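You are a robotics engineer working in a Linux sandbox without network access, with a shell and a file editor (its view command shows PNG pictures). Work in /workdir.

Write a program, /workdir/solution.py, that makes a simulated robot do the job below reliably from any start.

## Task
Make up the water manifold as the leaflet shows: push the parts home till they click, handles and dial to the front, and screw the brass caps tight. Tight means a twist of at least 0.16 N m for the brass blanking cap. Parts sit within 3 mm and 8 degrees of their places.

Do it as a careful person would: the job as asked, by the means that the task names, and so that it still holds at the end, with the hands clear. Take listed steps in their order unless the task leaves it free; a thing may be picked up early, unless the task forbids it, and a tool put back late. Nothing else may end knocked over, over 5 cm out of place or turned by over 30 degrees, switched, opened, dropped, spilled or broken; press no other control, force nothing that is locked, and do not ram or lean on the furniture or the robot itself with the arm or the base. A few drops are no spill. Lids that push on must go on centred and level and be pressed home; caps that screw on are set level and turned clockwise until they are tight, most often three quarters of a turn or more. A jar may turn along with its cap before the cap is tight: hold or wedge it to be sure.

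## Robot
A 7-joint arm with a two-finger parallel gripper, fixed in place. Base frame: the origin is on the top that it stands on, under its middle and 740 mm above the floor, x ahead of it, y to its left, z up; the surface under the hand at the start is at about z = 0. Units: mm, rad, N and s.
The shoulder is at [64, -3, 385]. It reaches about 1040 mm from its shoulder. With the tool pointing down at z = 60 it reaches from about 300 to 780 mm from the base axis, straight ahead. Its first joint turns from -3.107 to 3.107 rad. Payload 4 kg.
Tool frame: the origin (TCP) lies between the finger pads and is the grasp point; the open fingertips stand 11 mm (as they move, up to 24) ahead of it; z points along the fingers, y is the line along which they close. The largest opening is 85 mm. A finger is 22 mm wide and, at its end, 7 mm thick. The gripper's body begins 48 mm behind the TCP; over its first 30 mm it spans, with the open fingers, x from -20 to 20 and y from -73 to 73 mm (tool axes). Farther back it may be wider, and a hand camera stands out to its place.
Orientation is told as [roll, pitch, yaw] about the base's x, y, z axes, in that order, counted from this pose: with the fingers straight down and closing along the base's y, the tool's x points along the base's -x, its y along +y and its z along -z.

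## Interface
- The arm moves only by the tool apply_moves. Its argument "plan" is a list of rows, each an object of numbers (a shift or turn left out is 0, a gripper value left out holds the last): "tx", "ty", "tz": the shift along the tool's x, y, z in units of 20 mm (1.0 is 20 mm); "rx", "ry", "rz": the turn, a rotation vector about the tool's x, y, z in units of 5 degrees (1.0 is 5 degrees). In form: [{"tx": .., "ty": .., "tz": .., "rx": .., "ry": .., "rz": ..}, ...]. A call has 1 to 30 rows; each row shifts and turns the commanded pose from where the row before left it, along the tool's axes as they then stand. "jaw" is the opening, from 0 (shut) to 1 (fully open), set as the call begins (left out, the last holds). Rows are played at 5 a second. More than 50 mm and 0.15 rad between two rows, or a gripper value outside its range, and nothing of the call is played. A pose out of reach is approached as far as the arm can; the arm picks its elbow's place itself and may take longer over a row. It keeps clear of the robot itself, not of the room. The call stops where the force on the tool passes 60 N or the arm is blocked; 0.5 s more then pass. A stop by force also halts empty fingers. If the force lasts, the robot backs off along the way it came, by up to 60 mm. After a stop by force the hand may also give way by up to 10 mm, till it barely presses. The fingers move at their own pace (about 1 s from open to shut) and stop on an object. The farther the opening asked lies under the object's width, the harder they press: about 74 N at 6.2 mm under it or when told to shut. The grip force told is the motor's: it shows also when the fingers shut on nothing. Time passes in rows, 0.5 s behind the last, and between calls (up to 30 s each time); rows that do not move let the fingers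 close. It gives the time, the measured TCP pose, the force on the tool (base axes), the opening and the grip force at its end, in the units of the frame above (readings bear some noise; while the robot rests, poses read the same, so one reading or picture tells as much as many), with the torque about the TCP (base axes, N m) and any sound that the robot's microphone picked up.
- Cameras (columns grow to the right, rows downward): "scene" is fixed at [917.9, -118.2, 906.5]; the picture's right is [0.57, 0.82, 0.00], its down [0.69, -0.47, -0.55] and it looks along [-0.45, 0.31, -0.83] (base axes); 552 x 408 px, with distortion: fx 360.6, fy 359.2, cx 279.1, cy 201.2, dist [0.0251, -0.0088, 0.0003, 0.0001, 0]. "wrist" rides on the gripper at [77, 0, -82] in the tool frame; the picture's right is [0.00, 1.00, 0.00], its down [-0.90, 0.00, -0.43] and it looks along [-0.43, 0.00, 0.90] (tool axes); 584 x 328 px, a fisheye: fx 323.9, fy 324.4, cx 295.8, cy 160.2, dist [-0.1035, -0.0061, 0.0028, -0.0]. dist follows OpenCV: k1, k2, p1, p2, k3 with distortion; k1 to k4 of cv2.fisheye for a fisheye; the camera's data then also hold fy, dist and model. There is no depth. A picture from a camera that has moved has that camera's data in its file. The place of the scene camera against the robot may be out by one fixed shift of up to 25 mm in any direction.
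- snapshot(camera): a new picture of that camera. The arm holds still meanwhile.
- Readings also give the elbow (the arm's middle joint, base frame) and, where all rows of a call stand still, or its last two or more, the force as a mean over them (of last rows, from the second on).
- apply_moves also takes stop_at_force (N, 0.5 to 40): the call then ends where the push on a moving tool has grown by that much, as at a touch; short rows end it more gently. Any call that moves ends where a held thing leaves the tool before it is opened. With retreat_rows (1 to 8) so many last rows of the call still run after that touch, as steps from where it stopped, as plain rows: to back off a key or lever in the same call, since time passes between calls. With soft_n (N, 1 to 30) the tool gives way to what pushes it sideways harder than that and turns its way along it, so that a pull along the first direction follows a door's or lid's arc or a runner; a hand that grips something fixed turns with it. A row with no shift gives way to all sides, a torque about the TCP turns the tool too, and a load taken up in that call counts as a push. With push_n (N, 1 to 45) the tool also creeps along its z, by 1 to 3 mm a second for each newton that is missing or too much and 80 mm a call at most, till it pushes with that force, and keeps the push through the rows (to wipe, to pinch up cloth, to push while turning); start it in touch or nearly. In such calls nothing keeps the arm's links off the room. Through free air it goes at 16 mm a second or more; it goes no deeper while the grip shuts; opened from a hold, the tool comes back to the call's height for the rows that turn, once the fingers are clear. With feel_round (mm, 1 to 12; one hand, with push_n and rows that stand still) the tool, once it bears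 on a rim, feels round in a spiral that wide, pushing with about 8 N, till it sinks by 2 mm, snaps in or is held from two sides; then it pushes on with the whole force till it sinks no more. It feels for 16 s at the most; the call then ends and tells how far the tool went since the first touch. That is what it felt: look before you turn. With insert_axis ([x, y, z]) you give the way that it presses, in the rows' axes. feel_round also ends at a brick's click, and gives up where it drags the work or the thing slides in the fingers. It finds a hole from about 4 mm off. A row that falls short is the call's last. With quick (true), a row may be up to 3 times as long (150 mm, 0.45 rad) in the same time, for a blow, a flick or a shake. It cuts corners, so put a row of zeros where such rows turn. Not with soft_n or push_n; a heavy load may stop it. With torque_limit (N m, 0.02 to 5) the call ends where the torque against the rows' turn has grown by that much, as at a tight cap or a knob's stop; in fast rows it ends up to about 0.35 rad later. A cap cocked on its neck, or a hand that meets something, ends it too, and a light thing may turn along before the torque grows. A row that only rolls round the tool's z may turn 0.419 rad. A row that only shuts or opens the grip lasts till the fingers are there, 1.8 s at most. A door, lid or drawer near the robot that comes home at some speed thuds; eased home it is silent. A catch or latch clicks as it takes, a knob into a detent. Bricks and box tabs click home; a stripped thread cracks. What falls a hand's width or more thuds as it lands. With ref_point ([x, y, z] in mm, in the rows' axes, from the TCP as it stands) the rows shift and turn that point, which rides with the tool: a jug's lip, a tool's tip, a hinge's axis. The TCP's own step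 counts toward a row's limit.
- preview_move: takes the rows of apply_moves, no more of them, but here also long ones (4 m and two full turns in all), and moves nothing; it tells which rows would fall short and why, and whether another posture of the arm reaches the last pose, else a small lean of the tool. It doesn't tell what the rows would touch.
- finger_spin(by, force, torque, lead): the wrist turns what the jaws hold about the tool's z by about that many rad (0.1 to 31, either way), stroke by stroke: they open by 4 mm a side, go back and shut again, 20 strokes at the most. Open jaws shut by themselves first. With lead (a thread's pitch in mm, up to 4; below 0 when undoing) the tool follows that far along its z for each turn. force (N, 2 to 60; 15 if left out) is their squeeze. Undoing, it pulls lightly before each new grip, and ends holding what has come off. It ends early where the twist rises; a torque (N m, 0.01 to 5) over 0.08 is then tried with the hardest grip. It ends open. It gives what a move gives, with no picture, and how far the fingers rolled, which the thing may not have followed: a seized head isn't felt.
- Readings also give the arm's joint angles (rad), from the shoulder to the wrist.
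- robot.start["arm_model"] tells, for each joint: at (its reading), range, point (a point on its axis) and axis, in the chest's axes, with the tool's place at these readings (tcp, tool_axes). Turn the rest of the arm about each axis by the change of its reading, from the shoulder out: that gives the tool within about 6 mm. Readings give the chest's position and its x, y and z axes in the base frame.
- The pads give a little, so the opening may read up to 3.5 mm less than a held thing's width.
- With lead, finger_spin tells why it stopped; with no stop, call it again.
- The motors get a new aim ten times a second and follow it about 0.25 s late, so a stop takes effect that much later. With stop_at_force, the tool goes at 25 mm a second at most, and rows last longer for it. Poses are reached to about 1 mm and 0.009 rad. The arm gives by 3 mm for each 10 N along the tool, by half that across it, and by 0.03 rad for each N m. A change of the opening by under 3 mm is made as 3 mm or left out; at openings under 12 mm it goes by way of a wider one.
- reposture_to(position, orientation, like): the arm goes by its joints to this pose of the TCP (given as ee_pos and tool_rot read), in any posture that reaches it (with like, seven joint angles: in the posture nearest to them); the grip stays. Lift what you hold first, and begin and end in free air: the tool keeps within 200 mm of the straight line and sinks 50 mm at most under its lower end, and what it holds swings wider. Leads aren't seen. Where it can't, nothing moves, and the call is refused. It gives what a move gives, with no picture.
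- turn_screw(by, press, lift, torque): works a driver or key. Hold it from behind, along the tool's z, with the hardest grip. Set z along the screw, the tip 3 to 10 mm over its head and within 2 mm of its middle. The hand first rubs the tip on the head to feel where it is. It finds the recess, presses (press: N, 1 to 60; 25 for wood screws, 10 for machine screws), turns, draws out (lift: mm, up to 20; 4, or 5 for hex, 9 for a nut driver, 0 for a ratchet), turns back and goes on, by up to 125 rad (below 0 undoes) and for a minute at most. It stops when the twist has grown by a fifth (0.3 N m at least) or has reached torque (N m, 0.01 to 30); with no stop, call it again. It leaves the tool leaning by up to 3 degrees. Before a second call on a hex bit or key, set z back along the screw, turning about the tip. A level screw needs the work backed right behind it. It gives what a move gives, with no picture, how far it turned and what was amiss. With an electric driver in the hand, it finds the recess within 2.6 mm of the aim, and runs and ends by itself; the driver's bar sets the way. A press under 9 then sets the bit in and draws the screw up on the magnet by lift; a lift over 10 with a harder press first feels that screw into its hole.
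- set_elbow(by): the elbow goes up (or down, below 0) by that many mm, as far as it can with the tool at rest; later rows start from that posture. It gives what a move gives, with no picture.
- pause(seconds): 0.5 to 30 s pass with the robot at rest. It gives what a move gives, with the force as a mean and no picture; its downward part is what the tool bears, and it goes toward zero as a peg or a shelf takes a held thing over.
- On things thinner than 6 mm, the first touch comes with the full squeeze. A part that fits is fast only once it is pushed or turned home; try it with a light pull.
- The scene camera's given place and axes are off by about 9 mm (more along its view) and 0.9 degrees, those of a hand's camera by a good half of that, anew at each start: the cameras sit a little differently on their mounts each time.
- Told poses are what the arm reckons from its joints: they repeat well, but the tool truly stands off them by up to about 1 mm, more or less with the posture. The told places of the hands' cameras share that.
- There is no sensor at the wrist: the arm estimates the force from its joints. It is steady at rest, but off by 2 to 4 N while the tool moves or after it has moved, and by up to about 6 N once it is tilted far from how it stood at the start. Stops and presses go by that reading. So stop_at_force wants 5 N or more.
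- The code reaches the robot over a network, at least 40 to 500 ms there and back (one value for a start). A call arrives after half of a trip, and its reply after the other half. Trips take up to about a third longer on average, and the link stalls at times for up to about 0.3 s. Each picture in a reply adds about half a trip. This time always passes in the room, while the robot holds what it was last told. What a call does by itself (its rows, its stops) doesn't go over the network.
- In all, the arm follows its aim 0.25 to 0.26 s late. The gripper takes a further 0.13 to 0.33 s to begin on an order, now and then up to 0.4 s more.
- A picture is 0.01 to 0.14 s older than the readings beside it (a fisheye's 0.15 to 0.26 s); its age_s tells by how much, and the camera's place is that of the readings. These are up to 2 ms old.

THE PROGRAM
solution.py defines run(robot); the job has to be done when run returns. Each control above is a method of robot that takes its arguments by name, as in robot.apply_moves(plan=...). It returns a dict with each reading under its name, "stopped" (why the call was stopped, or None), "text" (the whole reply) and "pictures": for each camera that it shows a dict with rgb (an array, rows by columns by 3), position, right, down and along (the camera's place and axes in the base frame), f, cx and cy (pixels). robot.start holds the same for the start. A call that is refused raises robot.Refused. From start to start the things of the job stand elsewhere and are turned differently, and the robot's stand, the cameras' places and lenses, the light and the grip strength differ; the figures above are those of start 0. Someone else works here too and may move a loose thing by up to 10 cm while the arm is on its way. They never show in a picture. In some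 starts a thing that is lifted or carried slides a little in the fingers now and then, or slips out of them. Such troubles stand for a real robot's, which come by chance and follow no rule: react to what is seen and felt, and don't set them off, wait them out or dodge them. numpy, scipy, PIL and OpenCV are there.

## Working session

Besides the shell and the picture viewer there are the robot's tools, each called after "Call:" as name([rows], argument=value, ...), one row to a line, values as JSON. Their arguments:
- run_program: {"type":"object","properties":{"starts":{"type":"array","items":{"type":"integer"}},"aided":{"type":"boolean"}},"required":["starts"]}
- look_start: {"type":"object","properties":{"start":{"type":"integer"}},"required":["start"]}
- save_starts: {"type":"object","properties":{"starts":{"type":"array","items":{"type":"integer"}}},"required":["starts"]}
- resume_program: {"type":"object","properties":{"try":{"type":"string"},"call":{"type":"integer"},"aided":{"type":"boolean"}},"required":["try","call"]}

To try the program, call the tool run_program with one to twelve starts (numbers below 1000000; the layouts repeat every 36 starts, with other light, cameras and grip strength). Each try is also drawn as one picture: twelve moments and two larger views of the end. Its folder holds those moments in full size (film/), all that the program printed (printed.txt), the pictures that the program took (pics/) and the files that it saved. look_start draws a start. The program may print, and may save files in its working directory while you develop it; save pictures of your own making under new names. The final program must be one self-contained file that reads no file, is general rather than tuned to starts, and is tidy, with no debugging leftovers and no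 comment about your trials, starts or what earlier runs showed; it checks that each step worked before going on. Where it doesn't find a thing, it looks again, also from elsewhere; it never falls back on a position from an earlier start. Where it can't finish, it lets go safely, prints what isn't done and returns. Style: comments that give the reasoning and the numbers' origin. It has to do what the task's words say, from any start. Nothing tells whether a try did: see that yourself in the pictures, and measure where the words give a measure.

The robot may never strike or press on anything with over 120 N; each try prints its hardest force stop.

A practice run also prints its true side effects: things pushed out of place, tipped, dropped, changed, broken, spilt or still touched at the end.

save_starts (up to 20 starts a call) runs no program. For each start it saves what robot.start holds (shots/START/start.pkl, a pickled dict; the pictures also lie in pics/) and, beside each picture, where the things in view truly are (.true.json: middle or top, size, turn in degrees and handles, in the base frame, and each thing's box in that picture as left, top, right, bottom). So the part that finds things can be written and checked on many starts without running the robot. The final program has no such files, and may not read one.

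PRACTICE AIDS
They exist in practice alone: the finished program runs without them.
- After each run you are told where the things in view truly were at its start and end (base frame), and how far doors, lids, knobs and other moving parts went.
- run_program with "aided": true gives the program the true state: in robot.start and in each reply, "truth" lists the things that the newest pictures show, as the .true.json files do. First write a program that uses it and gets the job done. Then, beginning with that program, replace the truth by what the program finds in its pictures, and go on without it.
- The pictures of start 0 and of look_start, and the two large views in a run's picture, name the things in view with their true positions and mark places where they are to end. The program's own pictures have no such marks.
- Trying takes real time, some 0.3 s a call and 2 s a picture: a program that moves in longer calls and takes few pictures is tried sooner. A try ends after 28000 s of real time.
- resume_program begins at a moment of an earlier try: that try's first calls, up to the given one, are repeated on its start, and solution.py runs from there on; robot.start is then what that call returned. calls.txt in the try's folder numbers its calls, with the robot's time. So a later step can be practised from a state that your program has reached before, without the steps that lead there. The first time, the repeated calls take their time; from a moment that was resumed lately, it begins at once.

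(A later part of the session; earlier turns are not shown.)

```bash
cd /workdir && cat src/s3b_scene.py
```

```text
# ---------------------------------------------------------------------------- finding things

# Least matches with which a thing counts as seen.  Things that are really there score about twice
# as much; paint spots, shadows and the bench's edge may match in colour, but not in their edges.
LEAST_SCORE, LEAST_COLOUR, LEAST_EDGE = 0.5, 0.25, 0.36
CLOSE = 220             # distance for a close look, at which a pixel is 0.7 mm


class Scene:
    """Where the things are, as far as the pictures have shown."""

    def __init__(self, robot, parts):
        self.parts = parts
        self.manifold, self.rack, self.walls, self.leaflet = manifold(), rack(), walls(), leaflet()
        self.fixtures = [stand(), self.manifold, self.rack, self.leaflet]
        self.arm = Arm(robot, self.obstacles)
        self.camera = Camera(self.arm)

    def known(self, but=None):
        return [t for t in self.fixtures + self.parts if t.pose is not None and t is not but]

    def missing(self):
        return [part for part in self.parts if part.pose is None]

    def obstacles(self):
        if self.leaflet.pose is None:
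            return self.known() + [floor_space(290)] + [self.walls] * (self.walls.pose is not None)
        return self.known() + [self.walls] + [floor_space(100)] * bool(self.missing() and self.arm.load is None)

    def on_manifold(self, point):
        return carry(self.manifold.pose, np.array([point], float))[0]

    def proposals(self, thing, chart):
        """Poses worth trying for a thing, each with a bias for the likelier ones."""
        rests = list(thing.rests.values()) if isinstance(thing, Part) else [np.eye(4)]
        found = [(score, 0.15 * (rest is rests[0]), pose) for rest in rests for score, pose in chart.search(thing, rest)]
        found.sort(key=lambda item: -item[0] - item[1])
        found = [item[1:] for item in found[:4] if item[0] > max(LEAST_SCORE, found[0][0] - 0.35)]
        if isinstance(thing, Part):
            # What has come to lie on the board lies higher by the board's thickness.
            for i, (bias, pose) in enumerate(found):
                x, y, _ = (np.linalg.inv(self.manifold.pose) @ pose @ thing.bounds.pose)[:3, 3]
                found[i] = bias, shift(BOARD[2] * Z * (abs(x) < BOARD[0] and abs(y) < BOARD[1])) @ pose
        if thing.kind == "gauge":
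            found += [(0, pose @ turn(Z * np.pi)) for _, pose in found]
        if thing.kind == "pipe":
            # From above a standing pipe is too small for the chart, but it can only stand in a hole.
            found += [(0, shift(hole)) for hole in carry(self.manifold.pose, np.array(RACK_HOLES)) if chart.covers(hole)]
        if thing.pose is not None:
            found.append((0.25, thing.pose))
        return found

    def identify(self, thing, chart):
        """Gives the thing the pose that the chart's views bear out best, or None.  Tells whether it has one."""
        results, others = [], self.known(but=thing)
        for bias, thing.pose in self.proposals(thing, chart):
            if gaps([t for t in others if isinstance(t, Part)], thing.middle[None], 5)[0] < 3:
                continue
            views = [view for view in chart.views if view.shows(thing.middle[None], others)[0]] or chart.views
            views = sorted(views, key=lambda view: np.linalg.norm(view.eye - thing.middle))[:3]
            reach = 2 * chart.step
            colour, edge = refine(thing, views, others, (reach, reach, 0, 0.15), finest=reach / 20)
            if colour > LEAST_COLOUR and edge > LEAST_EDGE:
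                results.append((colour + edge + bias, thing.pose))
        thing.pose = max(results, key=lambda result: result[0])[1] if results else None
        return thing.pose is not None

    def survey(self):
        """Finds everything, from high above at first, and calibrates the camera on the way."""
        views = self.find_manifold()
        self.find_leaflet(views)
        for _ in range(2):
            close = []
            for spin in (0, -1.7, 1.7):
                upright = from_polar(to_polar(self.manifold.pose @ DOWN)[0], 400, 0, 0, 0, spin)
                close.append(self.camera.look(self.on_manifold(PORT_MOUTH * Z), 240, (upright @ self.camera.in_tool)[:3, 2], spin))
            if calibrate(self.camera, self.manifold, close, views) < 0.7:
                break
        else:
            raise Trouble("the ports do not show where they should, so the camera is not calibrated")
        self.rack.pose = self.walls.pose = self.manifold.pose
        refine(self.leaflet, views + close, self.known(but=self.leaflet), (24, 24, 0, 0.08), finest=1)
        # Only a slanting look tells the long pipes from the short ones.
        views.append(self.look_aslant(self.rack.middle + 40 * Z, 300, self.manifold.pose[:3, 1]))
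        self.find_parts(views + close)

    def look_aslant(self, target, distance, line):
        """Looks down at 27 degrees from the upright, along a level line, from the side away from the robot."""
        return self.camera.look(target, distance, unit(-Z - 0.5 * line * np.sign(line @ (target - SHOULDER))))

    def find_manifold(self):
        views = []
        # The walls are not known yet, but there is room straight ahead and where the arm stands now.
        for bearing in to_polar(self.arm.pose)[0] * np.array([0, 0.5, 1]):
            # Upright, the camera looks back at the near half of the bench; leaning, at the far half.
            for reach, lean in ((400, 0), (330, -28 * DEG)):
                self.arm.go(from_polar(bearing, reach, 420, 0, lean, 0), OPEN)
                views.append(self.camera.shoot())
            self.camera.learn_wood(views)
            if self.identify(self.manifold, Chart(views, self.known(), np.eye(4), ((-100, -750), (950, 750)), 8)):
                break
        else:
            raise Trouble("the manifold is not to be seen")
        # Only the small blue inlet tells its two ends apart, which wants a nearer look.
        views.append(self.camera.look(self.on_manifold(PORT_MOUTH * Z), 400))
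        results = []
        for self.manifold.pose in (self.manifold.pose, self.manifold.pose @ turn(Z * np.pi)):
            results.append((refine(self.manifold, views, [], (16, 16, 0, 0.05), finest=1)[0], self.manifold.pose))
        self.manifold.pose = self.rack.pose = self.walls.pose = max(results, key=lambda result: result[0])[1]
        return views

    def find_leaflet(self, views):
        """The leaflet stands behind the manifold.  It is the only tall thing, and it is easily pushed over."""
        for x in (0, -250, 250):
            try:
                views.append(self.camera.look(self.on_manifold((x, 230, 90)), 520))
            except NoWay:
                continue
            if self.identify(self.leaflet, Chart(views, self.known(), self.manifold.pose, ((-600, -100), (600, 600)), 12)):
                return
        raise Trouble("the leaflet is not to be seen")

    def find_parts(self, views, near=None):
        """Takes pictures of the bench, beginning near a point, until no part is missing."""
        near = self.manifold.middle if near is None else near
        self.spot_parts(views)
        for distance in (480, 300):
            cells = carry(self.manifold.pose, lattice(*(np.arange(a, b, 30) for a, b in list(zip(*BENCH))[:2]), [14]))
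            behind_card = ~in_sight(cells, self.leaflet.middle + 900 * Z, [self.leaflet])
            cells = cells[(gaps(self.known(), cells, 9) > 8) & ~behind_card]
            while self.missing():
                for view in views:
                    range_, drop = np.linalg.norm(cells - view.eye, axis=1), view.eye[2] - 14
                    seen = view.shows(cells, self.known(), rim=20) & (range_ < 1.4 * distance) & (range_ < 1.4 * drop)
                    cells = cells[~seen]
                if not len(cells):
                    break
                around = np.linalg.norm(cells[:, None] - cells, axis=-1) < distance / 3
                best = np.argmax(around.sum(1) ** 0.5 - np.linalg.norm(cells - near, axis=1) / 40)
                target, cells = cells[around[best]].mean(0), cells[np.linalg.norm(cells - cells[best], axis=1) > 65]
                try:
                    views = [self.camera.look(target, distance)]
                except NoWay:
                    continue
                self.spot_parts(views)
        if self.missing():
            raise Trouble("not to be seen: " + ", ".join(part.name for part in self.missing()))

    def spot_parts(self, views):
        if not views:
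            return
        chart = Chart(views, self.known(), self.manifold.pose, BENCH, 3.5)
        # A part that would also fit a piece of another one is sought after that one.
        order = ("valve", "coupler", "gauge", "cap", "pipe")
        for part in sorted(self.missing(), key=lambda part: (order.index(part.kind), -part.length)):
            if self.identify(part, chart):
                chart.cover(part)

    def bears_out(self, part, view):
        """False where the view shows the part's place well, and the part is not there."""
        seen = Thing(part.name, part.solids, part.pose)
        others = self.known(but=part)
        if Sketch(seen, view, others).share < 0.6:
            return True
        return refine(seen, [view], others, (5, 5, 0, 0), finest=1.5)[0] > 0.1

    def inspect(self, part):
        """Measures a loose part from close above.  Parts that have left their places are found anew."""
        for _ in range(3):
            if self.missing():
                self.find_parts([], self.arm.pose[:3, 3])
            middle = part.middle
            if part.kind == "pipe" and part.pose[2, 2] > 0.5:
                views = [self.look_aslant(middle, CLOSE, self.manifold.pose[:3, 1])]
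            else:
                views = [self.camera.look(middle, CLOSE)]
            if part.kind == "cap":
                views.append(self.look_aslant(middle, CLOSE, unit(np.cross(Z, middle - SHOULDER))))
            for other in self.parts:
                if (other is not part and not other.seated and np.linalg.norm(other.middle - middle) < 170
                        and not self.bears_out(other, views[0])):
                    other.pose = None
            self.identify(part, Chart(views, self.known(but=part), shift(middle * [1, 1, 0]), ((-90, -90), (90, 90)), 3))
            if not self.missing() and np.linalg.norm(part.middle - middle) < 40:
                if part.kind == "cap" and abs(part.pose[2, 2]) > 0.5:
                    self.tell_cap_end(part, views)
                return
            self.find_parts(views, middle)
        raise Trouble(f"a close look does not bear out the {part.name}")

    def tell_cap_end(self, cap, views):
        """A cap has the same outline either way up, but upside down the rim of its floor shows in its mouth."""
        foot, scores = shift(cap.middle - Z * cap.length / 2), [0]
        floor = Thing("floor", [rod(2.5, 2.6, 12.7, "polished")], foot)
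        for view in views:
            sketch, eye = Sketch(floor, view, self.known(but=cap)), view.eye - foot[:3, 3]
            in_mouth = sketch.outline + (eye - sketch.outline) * (cap.length - 2.5) / (eye[2] - 2.5)
            sketch.length *= np.hypot(*in_mouth[:, :2].T) < 10
            if np.count_nonzero(sketch.length) > 5:
                scores.append(sketch.edge_match(np.array([shift(d) @ foot for d in lattice(*[(-1, 0, 1)] * 2, [0])])).max())
        print(f"  cap end {np.round(scores, 2)}")
        cap.pose = foot @ cap.rests["upside down" if max(scores) > 0.55 else "standing"]

    def looks_at_seat(self, part, from_above):
        """Sets of views of a seated part; each is only taken when it is asked for."""
        for slants in [(0,)] * from_above + [(-0.6, 0.6), (-0.9, 0, 0.9)]:
            yield [self.camera.look(part.middle, CLOSE, unit(s * self.manifold.pose[:3, 1] - Z)) for s in slants]

    def measure_depth(self, cap):
        """How far a seated cap has gone down its thread.  One that is not there counts as lost."""
        for views in self.looks_at_seat(cap, from_above=False):
            cap.pose = shift(-Z * CAP_TRAVEL / 2) @ cap.seat
            colour, edge = refine(cap, views, self.known(but=cap), (3, 3, 10, 0))
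            print(f"  cap at {(cap.pose - cap.seat)[:3, 3].round(1)} colour {colour:.2f} edge {edge:.2f}")
            if colour > LEAST_COLOUR and edge > LEAST_EDGE:
                cap.pose[:2, 3] = cap.seat[:2, 3]
                return cap.seat[2, 3] - cap.pose[2, 3]
        cap.pose, cap.seated = None, False
        raise Trouble("the cap does not show on its valve")

    def measure_front(self, part):
        """How far a seated valve or gauge is turned from the front.  One that is not there counts as lost."""
        # From straight above a valve's lever shows best, unless a cap hides it; the gauge's faces do not show.
        capped = any(other.base is part and other.seated for other in self.parts)
        for views in self.looks_at_seat(part, from_above=part.kind == "valve" and not capped):
            mark, body = Thing("mark", part.solids[-2:]), Thing("body", part.solids[:-2], part.seat)
            others, results = self.known(but=part) + [body], []
            for angle in range(0, 360, 12):
                mark.pose = part.seat @ turn(Z * angle * DEG)
                sketches = [Sketch(mark, view, others) for view in views]
                results.append((sum(s.colour_match(mark.pose) + s.edge_match(mark.pose) for s in sketches), mark.pose))
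            mark.pose = max(results, key=lambda result: result[0])[1]
            colour, edge = refine(mark, views, others, (4, 4, 0, 0.3), finest=0.05)
            angle = difference(part.seat, mark.pose)[1][2]
            print(f"  front {part.name}: {angle / DEG:.1f} colour {colour:.2f} edge {edge:.2f}")
            if colour > LEAST_COLOUR and edge > LEAST_EDGE:
                part.pose = part.seat @ turn(Z * angle)
                return angle
        part.pose, part.seated = None, False
        raise Trouble(f"the {part.name} does not show on its seat")
```

```bash
cd /workdir && cat src/s4_plan.py
```

```text
# ---------------------------------------------------------------------------- holds and places

HOVER = 90              # the hand waits this far behind a hold, where the camera sees the part well
ABOVE = 45              # a carried part stops this far above its place, clear of any socket's rim
BENCH_GAP = 2           # left between the fingertips and the bench
TOUCH = 7               # a push that is surely a touch: the force reading drifts by up to 4 N
FIRM = 54               # above the firmest push fit (45 N) and below the arm's own stop (60 N)
STROKE = 90 * DEG       # the jaws then feel a cap's axis from two sides, at a stroke's two ends


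class Hold:
    """A tool pose that grips a part; part_pose is the part's pose, maybe taken end for end."""

    def __init__(self, tool, part_pose, width, cost=0):
        self.tool, self.part_pose, self.width, self.cost = tool, part_pose, width, cost
        self.opening = None

    @property
    def hover(self):
        return self.tool @ shift(-Z * HOVER)

    def tool_for(self, part_pose):
        return part_pose @ np.linalg.inv(self.part_pose) @ self.tool


def leaning_tools(closing, lean):
    """Both tool orientations that close along a direction and lean about it."""
    level = unit(np.cross(closing, Z))
    z = np.cross(closing, level) * np.cos(lean) - level * np.sin(lean)
    return [frame((0, 0, 0), z, np.cross(side * closing, z)) for side in (1, -1)]


def upright_holds(part, pose):
    """Holds from above on a part that stands on one of its ends."""
    width, depth = part.top_hold
    upside_down = pose[2, 2] < 0
    if upside_down and part.kind == "valve":
        width, depth = 27, 18
    top = carry(pose, np.array([Z * (0 if upside_down else part.length)]))[0]
    # The gauge is held by its two faces, the round parts from any side.
    bearings = [yaw_of(pose)] if part.kind == "gauge" else np.arange(0, 180, 15) * DEG
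    for bearing, lean in itertools.product(bearings, np.arange(-60, 61, 15) * DEG):
        for tool in leaning_tools(np.array([np.cos(bearing), np.sin(bearing), 0]), lean):
            tip = top + (tool[:3, 2] - Z) * depth / 2
            tip[2] = max(tip[2], top[2] - part.length + BENCH_GAP + 1 + 11 * abs(np.sin(lean)))
            yield Hold(shift(tip) @ tool @ shift(-Z * fingertip(width)), pose, width, abs(lean) * 3)


def pinch(part, pose, middle, closing, width, leans, cost=0, deep=True):
    """Holds round a point of a lying part.  The fingertips go down to what it lies on, or only 4 mm past the point."""
    ground = max(carry(pose, part.skin)[:, 2].min(), 0) + BENCH_GAP + 4 * (part.kind == "cap")
    for lean in np.array(leans) * DEG:
        for tool in leaning_tools(closing, lean):
            # With the pads' ends at the point, their lowest corner would stand this far above the ground.
            room = middle[2] - 11 * abs(tool[2, 0]) - (width / 2 + 13) * abs(closing[2]) - ground
            down = unit(closing * closing[2] - Z)
            tip = middle + 11 * (tool[:3, 2] - down * (down @ tool[:3, 2]))
            tip += down * (room / -down[2] if deep else 4 - 11 * abs(np.sin(lean)))
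            if deep or room > 4 - 11 * abs(np.sin(lean)):
                yield Hold(shift(tip) @ tool @ shift(-Z * fingertip(width)), pose, width,
                           cost + 4 * max(0, abs(lean) - 50 * DEG))


def lying_holds(part, pose, loose):
    """Holds on a lying part.  Leaning towards its upper end lets the hand stand it up."""
    axis = unit(pose[:3, 2] * [1, 1, 0])
    across = np.cross(Z, axis)
    places = [(pose[:3, 3] + axis * along + across * offset * np.sign(across @ pose[:3, 0]), width, offset)
              for along, width, offset in part.pinches]
    yield from pinch(part, pose, places[0][0], across, places[0][1], range(-60, 61, 5))
    if not loose:
        return
    # What lies against a fixture may still be had near one end, by a shallow grip, by a hand that
    # tilts so that one finger stays above the fixture, or from end to end.
    leans = range(-60, 61, 15)
    for i, (middle, width, offset) in enumerate(places):
        is_round = width < 35
        for tilt in (0, -12, 12, -24, 24) if is_round else (0,):
            closing = turn(axis * tilt * DEG)[:3, :3] @ across
            cost = 0.3 + 0.4 * i + abs(tilt) / 20
            yield from pinch(part, pose, middle, closing, width, leans, cost + 0.5, deep=False)
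            if i and not tilt:
                yield from pinch(part, pose, middle, closing, width, leans, cost)
    if part.kind == "gauge":
        for angle in (-50, -25, 25, 50):
            yield from pinch(part, pose, places[0][0], turn(Z * angle * DEG)[:3, :3] @ across, 50, leans, 0.5)
    elif part.length < 70:
        for side, deep in itertools.product((0, -6, 6), (True, False)):
            middle = pose[:3, 3] + axis * part.length / 2 + across * side
            yield from pinch(part, pose, middle, axis, part.length, leans, 1 + abs(side) / 10 + 0.5 * (not deep), deep)


def holds(part, pose, loose=False):
    """The holds in which the jaws square a part up for fitting; loose ones only serve to move it."""
    if abs(pose[2, 2]) > 0.5:
        return list(upright_holds(part, pose))
    ends = [pose, pose @ upside_down(part.length)] if part.reversible else [pose]
    return [hold for end in ends for hold in lying_holds(part, end, loose)]


class Planner:
    """Chooses how to hold a part and where to take it."""

    def __init__(self, arm):
        self.arm = arm
        self.tried = []             # tool poses of the present step's earlier tries

    def cost(self, tool):
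        """The arm's strain at a pose; a new try prefers other poses than those that have failed."""
        like = [difference(tool, other) for other in self.tried]
        return strain(tool) + 2 * sum(np.linalg.norm(move) < 25 and np.linalg.norm(spin) < 0.3 for move, spin in like)

    def is_free(self, tools, opening, part, margin):
        lowest = carry(np.array(tools), hand_points(opening))[..., 2].min()
        return lowest > BENCH_GAP - 1 and self.arm.clearance(tools, opening, ignore=[part], limit=margin).min() >= margin

    def free_holds(self, part, candidates, margin):
        """The holds that the hand can come down to and lift from, with cost and opening, cheapest first."""
        found = []
        for hold in candidates:
            hold.cost += max(self.cost(hold.tool), strain(hold.hover), strain(shift(Z * 40) @ hold.tool))
            way = [hold.tool @ shift(-Z * back) for back in (0, 20, 45, HOVER)]
            way += [shift(Z * up) @ hold.tool for up in (20, 45)]
            for extra, cost in ((20, 0), (11, 1), (7, 2)):
                hold.opening = min(hold.width + extra, OPEN)
                if (hold.cost < np.inf and self.is_free(way[:1], hold.opening, part, margin)
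                        and self.is_free(way[1:], hold.opening, part, margin)):
                    hold.cost += cost
                    found.append(hold)
                    break
        return sorted(found, key=lambda hold: hold.cost)

    def placings(self, part, hold, poses, margin):
        """Of (cost, pose) pairs those to which the hold can bring the part, with the arm's cost added."""
        options = []
        for cost, placed in poses:
            tool = hold.tool_for(placed)
            spin = to_polar(tool)[5]
            cost += self.cost(tool) + 4 * max(0, lean_of(tool) - 45 * DEG)
            options.append((cost + 0.25 * abs(spin - to_polar(hold.tool)[5]) + 0.3 * abs(spin), placed))
        for cost, placed in sorted(options, key=lambda option: option[0]):
            way = [shift(Z * up) @ hold.tool_for(placed) for up in (1, 15, 35, 60)]
            if cost < np.inf and self.is_free(way, min(hold.width + 12, OPEN), part, margin):
                yield cost, placed

    def rehearse(self, part, hold, places, start):
        """The first of the places that the arm can go through with, and its state there; or None."""
        arm = self.arm
        try:
            gripping = arm.joints.track(arm.plan(*start, hold.hover, hold.opening)[2], straight(hold.hover, hold.tool, 30))
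        except NoWay:
            return None
        load = carry(np.linalg.inv(hold.tool) @ hold.part_pose, part.skin)
        for placed in places if gripping is not None else ():
            above = shift(Z * ABOVE) @ hold.tool_for(placed)
            try:
                angles = arm.plan(hold.tool, gripping, above, hold.width, load, ignore=[part])[2]
            except NoWay:
                continue
            if arm.joints.track(angles, [hold.tool_for(placed)]) is not None:
                return placed, (above, angles)
        return None

    def fitting(self, part, pose, seat, start, margin):
        """A hold on the part at this pose, and the pose in which that puts it on its seat; or None."""
        # With more lean than this the hand would lie on the manifold.
        candidates = [h for h in holds(part, pose) if lean_of(h.tool_for(seat)) < 71 * DEG]
        turns = [(1.0 * (part.has_front and angle != 0), seat @ turn(Z * angle * DEG)) for angle in range(0, 360, 15)]
        options = []
        for hold in self.free_holds(part, candidates, margin)[:24]:
            places = list(itertools.islice(self.placings(part, hold, turns, margin), 7))[::3]
            if places:
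                options.append((hold.cost + places[0][0], hold, [placed for _, placed in places]))
        for _, hold, places in sorted(options, key=lambda option: option[0])[:8]:
            result = self.rehearse(part, hold, places, start)
            if result:
                return hold, result[0]
        return None

    def spots(self, part, bench):
        """Places round the manifold with room for a part and for the hand, the handiest first."""
        points = carry(bench, lattice(np.arange(-440, 450, 40), np.arange(-240, 250, 40), [20]))
        room = gaps([t for t in self.arm.obstacles() if t is not part], points, 130)
        radius = np.hypot(*(points - SHOULDER)[:, :2].T)
        cost = np.abs(radius - 520) / 100 + (130 - room) / 30 + np.linalg.norm(points - part.middle, axis=1) / 500
        chosen = []
        for i in np.argsort(cost):
            if room[i] > 55 and all(np.linalg.norm(points[i] - other) > 100 for other in chosen):
                chosen.append(points[i])
        return [point * [1, 1, 0] for point in chosen[:6]]

    def resting(self, part, seat, bench, start, margin):
        """A hold and a place on the bench from which the part can then be fitted; or None."""
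        candidates = self.free_holds(part, holds(part, part.pose, loose=True), margin)
        for spot, hold in itertools.product(self.spots(part, bench), candidates[:4] + candidates[4:40:6]):
            poses = []
            for rest, yaw, roll in itertools.product(part.rests, range(0, 360, 30), range(0, 360, 30)):
                placed = shift(spot) @ turn(Z * yaw * DEG) @ part.rests[rest] @ turn(Z * roll * DEG)
                tool = hold.tool_for(placed)
                rolls = rest == "lying" and not part.has_front
                if rest in part.handy and (roll == 0 or rolls) and abs(tool[2, 1]) < abs(hold.tool[2, 1]) + 0.25 and lean_of(tool) < 66 * DEG:
                    # The next hold is easiest with the part's upper end towards the robot.
                    poses.append((1 + placed[:3, 2] @ unit(spot - SHOULDER * [1, 1, 0]), placed))
            for _, placed in itertools.islice(self.placings(part, hold, poses, 8), 3):
                result = self.rehearse(part, hold, [placed], start)
                if result and self.fitting(part, placed, seat, result[1], 7):
                    return hold, placed
        return None

    def pressing(self, part):
        """The tool pose in which the shut fingertips rest on a seated part's upper end."""
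        top, options = carry(part.pose, part.length * Z[None])[0], []
        # Close to the robot the hand has to lean.  It then pushes with the long outer edge of one
        # fingertip, and that edge has to lie across the gauge's round head.
        for yaw in (90, 270) if part.kind == "gauge" else range(0, 360, 15):
            for lean in np.arange(-30, 31, 10) * DEG:
                tool = (shift(top) @ turn(Z * (yaw_of(part.pose) + yaw * DEG)) @ DOWN @ turn(X * lean)
                        @ shift([0, -7 * np.sign(lean), -fingertip(0)]))
                spin = to_polar(tool)[5]
                cost = max(self.cost(tool), strain(shift(-Z * FIRM * SPRING) @ tool)) + 4 * abs(lean)
                options.append((cost + 0.3 * abs(spin) + 0.3 * abs(spin - to_polar(self.arm.pose)[5]), tool))
        for cost, tool in sorted(options, key=lambda option: option[0]):
            if cost < np.inf and self.is_free([tool, shift(Z * 30) @ tool], 0, part, 5):
                return tool
        raise NoWay(f"the hand cannot get on top of the {part.name}")

    def turning(self, part, angle):
        """A hold on a seated part, and the tool poses that turn it by the angle, or by as much of it as they can."""
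        holds = [h for h in upright_holds(part, part.pose) if lean_of(h.tool) < 31 * DEG]
        holds = self.free_holds(part, holds, 4)
        for share in (1, 0.5, 0.25):
            steps = np.sign(angle) * spaced(0, abs(share * angle), 0.12)[1:]
            # Seen from above the tool's spin runs clockwise.
            for hold in sorted(holds, key=lambda h: h.cost + abs(to_polar(h.tool)[5] - share * angle / 2)):
                path = [hold.tool_for(part.pose @ turn(Z * step)) for step in steps]
                if (abs(to_polar(hold.tool)[5] - share * angle) < 2.6 and max(map(strain, path)) < np.inf
                        and self.is_free(path, hold.opening, part, 4)):
                    return hold, path
        raise NoWay(f"the hand cannot turn the {part.name}")

    def screwing(self, cap):
        """An upright hold at which a stroke begins; it is deep enough for all of the cap's way down."""
        options, width = [], cap.top_hold[0]
        for yaw in range(0, 360, 15):
            tool = shift(Z * (fingertip(width) - 2.5)) @ cap.seat @ turn(Z * yaw * DEG) @ DOWN
            # The last joint is kept away from its ends, where the others would have to help it.
            options.append((self.cost(tool) + abs(to_polar(tool)[5] + STROKE / 2), Hold(tool, cap.seat, width)))
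        for cost, hold in sorted(options, key=lambda option: option[0]):
            hold.opening = width + 10
            way = [shift(Z * 30) @ hold.tool] + [hold.tool @ turn(Z * a) for a in spaced(0, STROKE, 0.3)]
            if cost < np.inf and self.arm.clearance(way, hold.opening, ignore=[cap, cap.base]).min() > 3:
                return hold
        raise NoWay("the hand cannot get on top of the cap")
```

```bash
cd /workdir && cat src/s5_job.py; cat src/d_wrap.py
```

```text
# ---------------------------------------------------------------------------- the job

TIGHT = 0.3                     # N m: the 0.16 that is asked for, and the wrist's friction
TRIES = 3
FRONT_TOLERANCE = 4 * DEG       # 8 degrees are allowed; a look is good to about 1


def kit():
    """The parts in the leaflet's order, each with its port's place and the height of its foot."""
    pipes = [pipe("long pipe", 96), pipe("short pipe", 66), pipe("long pipe", 96), pipe("short pipe", 66)]
    fittings = [valve("blue"), valve("red"), valve("green"), coupler()]
    ends = [cap(), cap(), cap(), gauge()]
    for x, lower, middle, upper in zip(PORTS, pipes, fittings, ends):
        lower.place = x, PORT_FLOOR
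        middle.place = x, PORT_FLOOR + lower.length - SOCKET_DEPTH
        upper.place = x, middle.place[1] + middle.length - (CAP_SET if upper.kind == "cap" else SOCKET_DEPTH)
        upper.base = middle
    # The red valve is the lowest, so its cap goes on while its neighbours leave the most room.
    return pipes + fittings + [ends[1], ends[0], ends[2], ends[3]]


class Job:
    def __init__(self, robot):
        self.parts = kit()
        self.scene = Scene(robot, self.parts)
        self.arm, self.camera = self.scene.arm, self.scene.camera
        self.planner = Planner(self.arm)
        self.held = None            # the part in the hand, and the hold with which it was taken
        self.done = []
        self.pushes_unanswered = 0  # how often the present part has had the firmest push and not clicked

    def run(self):
        self.persist(self.scene.survey)
        for part in self.parts:
            part.seat = self.scene.manifold.pose @ shift([part.place[0], 0, part.place[1]]) @ turn(-Z * np.pi / 2)
        for part in self.parts:
            self.arm.sounds, self.planner.tried, self.pushes_unanswered = "", [], 0
            self.persist(self.mount, part)
            self.done.append(part)

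    def persist(self, step, *arguments):
        """Tries a step until it works.  Every try begins with an empty hand and a new look."""
        for tries_left in reversed(range(TRIES)):
            try:
                return step(*arguments)
            except Trouble as trouble:
                print("trouble:", trouble)
                self.recover()
                if not tries_left:
                    raise

    def mount(self, part):
        for _ in range(4):
            if not part.seated:
                self.bring(part)
        if not part.seated:
            raise Trouble(f"the {part.name} is still not within the hand's reach")
        if part.kind == "cap":
            self.screw(part)
        else:
            self.secure(part, part)

    # ------------------------------------------------------------------------ carrying

    def bring(self, part):
        """Sets the part loosely on its seat or, if it lies awkwardly for that, on a better spot."""
        scene, planner = self.scene, self.planner
        scene.inspect(part)
        start = self.arm.pose, self.arm.angles
        # A part that reaches into a fixture in the model really leans on it, at a slant that is not known.
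        leans = part.pose[2, 2] < 0.5 and gaps([scene.manifold, scene.rack], carry(part.pose, part.skin), 1).min() < -3
        for margin in (7, 2.5):
            plan = not leans and planner.fitting(part, part.pose, part.seat, start, margin)
            if plan:
                self.pick(part, plan[0])
                return self.insert(plan[1])
            plan = planner.resting(part, part.seat, scene.manifold.pose, start, margin)
            if plan:
                self.pick(part, plan[0])
                return self.set_down(plan[1])
        raise Trouble(f"the hand finds no hold on the {part.name}")

    def pick(self, part, hold):
        arm = self.arm
        self.planner.tried.append(hold.tool)
        arm.go(hold.hover, hold.opening)
        if not self.scene.bears_out(part, self.camera.shoot()):
            part.pose = None
            raise Trouble(f"the {part.name} is no longer where it was")
        # The fingertips may well meet the bench at the very end.
        touched = arm.feel(hold.tool @ shift(-Z * 12), TOUCH + 2) or arm.feel(arm.aim(hold.tool), TOUCH + 2, step=3)
        if touched and np.linalg.norm(difference(arm.measured, hold.tool)[0]) > 4:
            arm.move(hold.hover)
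            raise Trouble(f"the hand met something on its way to the {part.name}")
        arm.grip(0)
        if abs(arm.width - hold.width + 1) > 4:
            width = arm.width
            arm.grip(hold.opening)
            arm.move(hold.hover)
            raise Trouble(f"the jaws closed to {width:.0f} mm, which is not the {part.name}")
        # The jaws have centred the part between them; the other way it lies as far off as the hand stands.
        hold.tool = hold.tool @ shift(difference(hold.tool, arm.measured)[0] * [1, 0, 1])
        hold.width = arm.width
        self.held, part.pose = (part, hold), None
        arm.load = carry(np.linalg.inv(hold.tool) @ hold.part_pose, part.skin)
        if arm.feel(shift(Z * 30) @ arm.pose, 25):
            raise Trouble(f"the {part.name} is caught")

    def carry_to(self, placed):
        """Carries the held part to above a pose.  Returns the tool pose that puts it there."""
        part, hold = self.held
        goal = hold.tool_for(placed)
        self.planner.tried.append(goal)
        self.arm.go(shift(Z * ABOVE) @ goal)
        if self.arm.width < hold.width - 4:
            raise Trouble(f"the {part.name} has slipped out")
        return goal

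    def release(self, placed):
        arm = self.arm
        part, hold = self.held
        arm.grip(min(hold.width + 13, OPEN))
        self.held, arm.load, part.pose = None, None, placed
        arm.move(shift(Z * 60) @ arm.pose)

    def set_down(self, placed):
        goal = self.carry_to(placed)
        self.arm.feel(shift(Z * 4) @ goal, TOUCH) or self.arm.feel(shift(-Z * 8) @ goal, TOUCH, step=2)
        self.release(placed)

    def insert(self, placed):
        """Lowers the held part into its socket, or a cap over its thread, and lets go."""
        arm = self.arm
        part = self.held[0]
        goal = self.carry_to(placed)
        if part.kind == "cap":
            # The thread pulls a cap to its middle, and the hand would then pull the valve askew.
            # So the cap is let go half way on, and slides down the rest by itself.
            heights, entered = (20, 12, 7.5, 2.5), 4
        else:
            # A push fit slides freely up to its last millimetre.
            heights, entered = (36, 29, 7), 14

        def height():
            return arm.measured[2, 3] - goal[2, 3]

        for stage in heights:
            touched = arm.feel(arm.aim(shift(Z * stage) @ goal), TOUCH - (stage < 5), step=1.5 if stage < 5 else 3)
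            if touched:
                break
            last = (arm.measured - goal)[:2, 3].round(1) if stage != heights[-1] else last
        print(f"  insert {part.name}: touched {touched} at {(arm.measured - goal)[:3, 3].round(1)} F {arm.force}", locals().get("last"))
        if touched and height() > entered and part.kind != "cap":
            arm.play([arm.pose] * 5, push_n=10, feel_round=6, insert_axis=(-arm.pose[2, :3]).tolist())
            print("  feel_round", arm.reading["stopped"], (arm.measured - goal)[:3, 3].round(1))
            arm.pose = arm.measured
        if touched and height() > entered:
            arm.move(shift(Z * 30) @ arm.pose)
            raise Trouble(f"the {part.name} does not go onto its seat")
        part.seated, part.turned = True, 0
        self.release(placed.copy())

    def recover(self):
        """Leaves the hand empty and in free air.  A part that it still holds is put back where it was."""
        arm = self.arm
        arm.pose = arm.measured
        if self.held:
            part, hold = self.held
            try:
                if arm.width > hold.width - 4 and arm.opening == 0:
                    self.set_down(hold.part_pose)
            except Trouble as trouble:
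                print("trouble:", trouble)
        if self.held:
            self.held, arm.load = None, None
            arm.grip(min(hold.width + 13, OPEN))
        if arm.pose[2, 3] < 280:
            arm.play(straight(arm.pose, shift(Z * 50) @ arm.pose, 25))

    # ------------------------------------------------------------------------ making fast

    def open_joints(self, part):
        """How many push fits up to this part have yet to click.  One that is pulled askew comes apart with a pop."""
        return (part.kind != "cap") + self.arm.sounds.count("pop") - self.arm.sounds.count("snap")

    def take_top(self, part, hold):
        """Brings the open jaws round the upper end of a seated part."""
        arm, depth = self.arm, part.top_hold[1]
        self.planner.tried.append(hold.tool)
        arm.go(shift(Z * (depth + 25)) @ hold.tool, hold.opening)
        if arm.feel(shift(Z * 10) @ hold.tool, TOUCH + 2) or arm.feel(arm.aim(hold.tool), TOUCH + 2):
            raise Trouble(f"the hand met something at the {part.name}")

    def leave_top(self, part):
        self.arm.move(shift(Z * (part.top_hold[1] + 25)) @ self.arm.pose)

    def secure(self, part, top):
        """Turns a seated part to the front and presses it home, both by way of the part on top (or itself)."""
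        if part.has_front:
            self.turn_to_front(part, top)
        if self.open_joints(top) > 0:
            self.press(top)
            if part.has_front and abs(self.scene.measure_front(part)) > 1.5 * FRONT_TOLERANCE:
                raise Trouble(f"the {part.name} has turned under the push")

    def turn_to_front(self, part, top):
        arm = self.arm
        for _ in range(6):
            error, fast = self.scene.measure_front(part), self.open_joints(top) <= 0
            if abs(error) < FRONT_TOLERANCE * (1.5 if fast else 1):
                return
            hold, path = self.planner.turning(top, -error)
            self.take_top(top, hold)
            arm.grip(0 if fast else hold.width - 4)
            print("  width", arm.width)
            # A part that has clicked does not turn, so it is drawn out of its catch first.
            while self.open_joints(top) <= 0 and arm.pose[2, 3] < hold.tool[2, 3] + 15:
                arm.play([shift(Z * 1.5) @ arm.pose] * 2)
            arm.follow([shift(Z * 3 * fast) @ pose for pose in path])
            arm.grip(hold.opening)
            self.leave_top(top)
        raise Trouble(f"the {part.name} does not turn to the front")

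    def press(self, part):
        """Pushes on the part's upper end with the shut fingertips until all joints below have clicked."""
        arm = self.arm
        tool = self.planner.pressing(part)
        self.planner.tried.append(tool)
        arm.go(shift(Z * 32) @ tool, 0)
        touched = arm.feel(shift(Z * 6) @ tool, TOUCH)
        idle = arm.force
        if not (touched or arm.feel(arm.aim(shift(-Z * 9) @ tool), TOUCH, step=2)):
            part.pose, part.seated = None, False
            raise Trouble(f"the {part.name} is not on its seat")
        first, drift, log = arm.pose, np.zeros(3), []
        while self.open_joints(part) > 0 and arm.force[2] < FIRM - 2:
            if not -4 < arm.measured[2, 3] - tool[2, 3] < 12 or arm.pose[2, 3] < tool[2, 3] - 35:
                break
            # The arm gives sideways under a push, and 5 N from the side undo a joint.  So the hand
            # follows the side force, and goes on drifting that way (it takes 0.5 mm for each N).
            side = (arm.force - idle) * [1, 1, 0]
            drift = (drift + 0.12 * side).clip(-1.5, 1.5)
            down = min(7, FIRM - arm.force[2]) * SPRING
            if arm.play([shift(drift + 0.2 * side - Z * down) @ arm.pose] * 2):
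                break
            log.append(f"{arm.measured[2, 3] - tool[2, 3]:.1f}/{(arm.force - idle).round().astype(int).tolist()}")
        height = arm.measured[2, 3] - tool[2, 3]
        print(f"  press {part.name}: lean {lean_of(tool) / DEG:.0f}", *log, (arm.measured - tool)[:2, 3].round(1), arm.sounds)
        arm.follow(straight(arm.pose, first, 6) + straight(first, shift(Z * 32) @ first, 12))
        if abs(height) > 3.5:
            raise Trouble(f"the {part.name} stands {height:.0f} mm off its height")
        if self.open_joints(part) > 0:
            # Two clicks at once may sound as one, so what stays silent under two such pushes is home.
            self.pushes_unanswered += 1
            if self.pushes_unanswered < 2:
                raise Trouble(f"the {part.name} has not clicked")
            arm.sounds += "snap" * self.open_joints(part)

    def spin(self, cap):
        """Turns a cap on its valve, stroke by stroke.  Tells whether the twist rose to TIGHT.

        A hand that is 1 mm off the cap's axis wrenches the valve out of its catch.  But shut jaws
        pull the hand onto that axis, so it is learnt from where they stand, at each end of each stroke.
        """
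        arm, hold = self.arm, self.planner.screwing(cap)
        self.take_top(cap, hold)
        start, stroke = hold.tool, turn(Z * STROKE)
        free_run = 2 * np.pi * CAP_TRAVEL / PITCH - 0.8
        pops, tight = arm.sounds.count("pop"), False

        def centred(share):
            closing = arm.measured[:3, 1]
            print(f"   {cap.turned:.1f} off {(arm.measured - start)[:3, 3].round(1)} F {arm.force} w {arm.width} c {(start - hold.tool)[:2, 3].round(1)} {arm.sounds}")
            return shift(share * closing * (closing @ (arm.measured - start)[:3, 3])) @ start

        for pose in (stroke, np.eye(4)):
            arm.roll(start @ pose)
            arm.grip(hold.width - 3)
            start = centred(1)
            arm.grip(hold.opening)
        while not tight and cap.turned < free_run + 8 and arm.sounds.count("pop") == pops:
            arm.roll(start)
            arm.grip(hold.width - 3)
            if arm.width < hold.width - 2.5:
                break
            start = centred(0.3)
            if cap.turned < free_run - 0.1:
                # This light grip slips before it could strip a thread that is tight sooner.
                angle = min(STROKE, free_run - cap.turned)
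                arm.roll(start @ turn(Z * angle) @ shift(Z * PITCH * angle / (2 * np.pi)))
                start = centred(0.3)
            else:
                angle = 1
                tight = "torque asked for" in (arm.call("finger_spin", by=angle, torque=TIGHT, lead=PITCH) or "")
                arm.pose, arm.opening = arm.measured, arm.width
                print(f"  finger_spin {arm.reading['fingers rolled']} {arm.reading['stopped']} {arm.sounds}")
            cap.turned += angle
            arm.grip(hold.opening)
        arm.grip(hold.opening)
        self.leave_top(cap)
        return tight and arm.sounds.count("pop") == pops

    def screw(self, cap):
        """Screws a cap tight.  Should its valve come loose meanwhile, that is turned back and pressed home again."""
        if "pop" in self.arm.sounds:
            self.secure(cap.base, cap)
        pops = self.arm.sounds.count("pop")
        tight = self.spin(cap)
        depth = self.scene.measure_depth(cap)
        if self.arm.sounds.count("pop") > pops:
            cap.turned = min(cap.turned, 2 * np.pi * depth / PITCH)
            raise Trouble(f"the {cap.base.name} has come loose")
        if depth < CAP_TRAVEL - 3:
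            self.unscrew(cap)
            raise Trouble("the cap has not gone down its thread")
        if not tight:
            cap.turned -= 4
            raise Trouble("the cap does not get tight")
        self.secure(cap.base, cap)

    def unscrew(self, cap):
        """Frees a cap that sits cocked on its thread, so that it can be taken off and set again."""
        arm, hold = self.arm, self.planner.screwing(cap)
        self.take_top(cap, hold)
        arm.call("finger_spin", by=-2 * np.pi, lead=-PITCH)
        arm.pose, arm.opening = arm.measured, arm.width
        arm.grip(hold.opening)
        self.leave_top(cap)
        cap.seated = False


def run(robot):
    job = Job(robot)
    try:
        job.run()
    except Trouble:
        print("not done:", ", ".join(part.name for part in job.parts if part not in job.done))
    else:
        print("the manifold is made up")


# ---- dev only: logging
import time, traceback, pickle
class Proxy:
    def __init__(s, robot):
        s.r=robot; s.Refused=robot.Refused; s.start=robot.start; s.n=0; s.shots=[]; s.last=robot.start; s.log=open('log.txt','w'); s.truth=None
    def __getattr__(s,name):
        f=getattr(s.r,name)
        def g(**k):
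            s.n+=1; rep=f(**k)
            if name=='snapshot':
                p=dict(rep['pictures']['wrist']); p['png']=cv2.imencode('.png',np.asarray(p.pop('rgb'))[:,:,::-1])[1]
                who=[f.name for f in traceback.extract_stack()[:-1] if f.name not in('shoot','look','g','persist','run','mount','<module>','_run','inner')]
                s.shots.append(dict(label='/'.join(who[-2:]),pic=p,width=s.last['gripper_width'],truth=rep.get('truth'),n=s.n)); s.truth=rep.get('truth')
                s.log.write('#%d snapshot %d %s\n'%(s.n,len(s.shots)-1,s.shots[-1]['label']))
            elif 'ee_pos' in rep:
                s.last=rep; o={a:b for a,b in k.items() if a!='plan'}
                s.log.write('#%d %.1f %s%s %s p=%s F=%s w=%.1f q=%s %s %s\n'%(s.n,rep['t'],name,len(k['plan']) if 'plan' in k else '',o or '',rep['ee_pos'],rep['ft_force'],rep['gripper_width'],np.round(rep['joint angles'],1).tolist(),rep.get('heard') or '',rep['stopped'] or ('OUT OF REACH' if 'out of reach' in rep['text'] else '')))
            s.log.flush()
            return rep
        return g
_print=print; RESUMED=False
def run(robot):
    global print
    rb=Proxy(robot); job=Job(rb); short=[]
    def print(*a):
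        m=' '.join(map(str,a)); rb.log.write('>> '+m+'\n')
        if not m.startswith(' ') or 'press' in m and RESUMED: _print('#%d'%rb.n,m[:250])
    poses=[]
    shoot=job.camera.shoot
    def logged():
        v=shoot(); poses.append([(t.name,t.pose,getattr(t,'seated',0)) for t in job.scene.fixtures+job.parts]); return v
    job.camera.shoot=logged
    try:
        job.run(); print('DONE t=%.0f cpu=%.0f pics=%d'%(rb.last['t'],time.process_time(),len(rb.shots)))
    except Trouble:
        print('not done:',', '.join(p.name for p in job.parts if p not in job.done))
    except Exception:
        _print(traceback.format_exc()[-900:])
    finally:
        pickle.dump(dict(shots=rb.shots,poses=poses,mount=job.camera.mount,in_tool=job.camera.in_tool,wood=job.camera.wood,start={k:v for k,v in rb.start.items() if k!='pictures'}),open('data.pkl','wb'))
```

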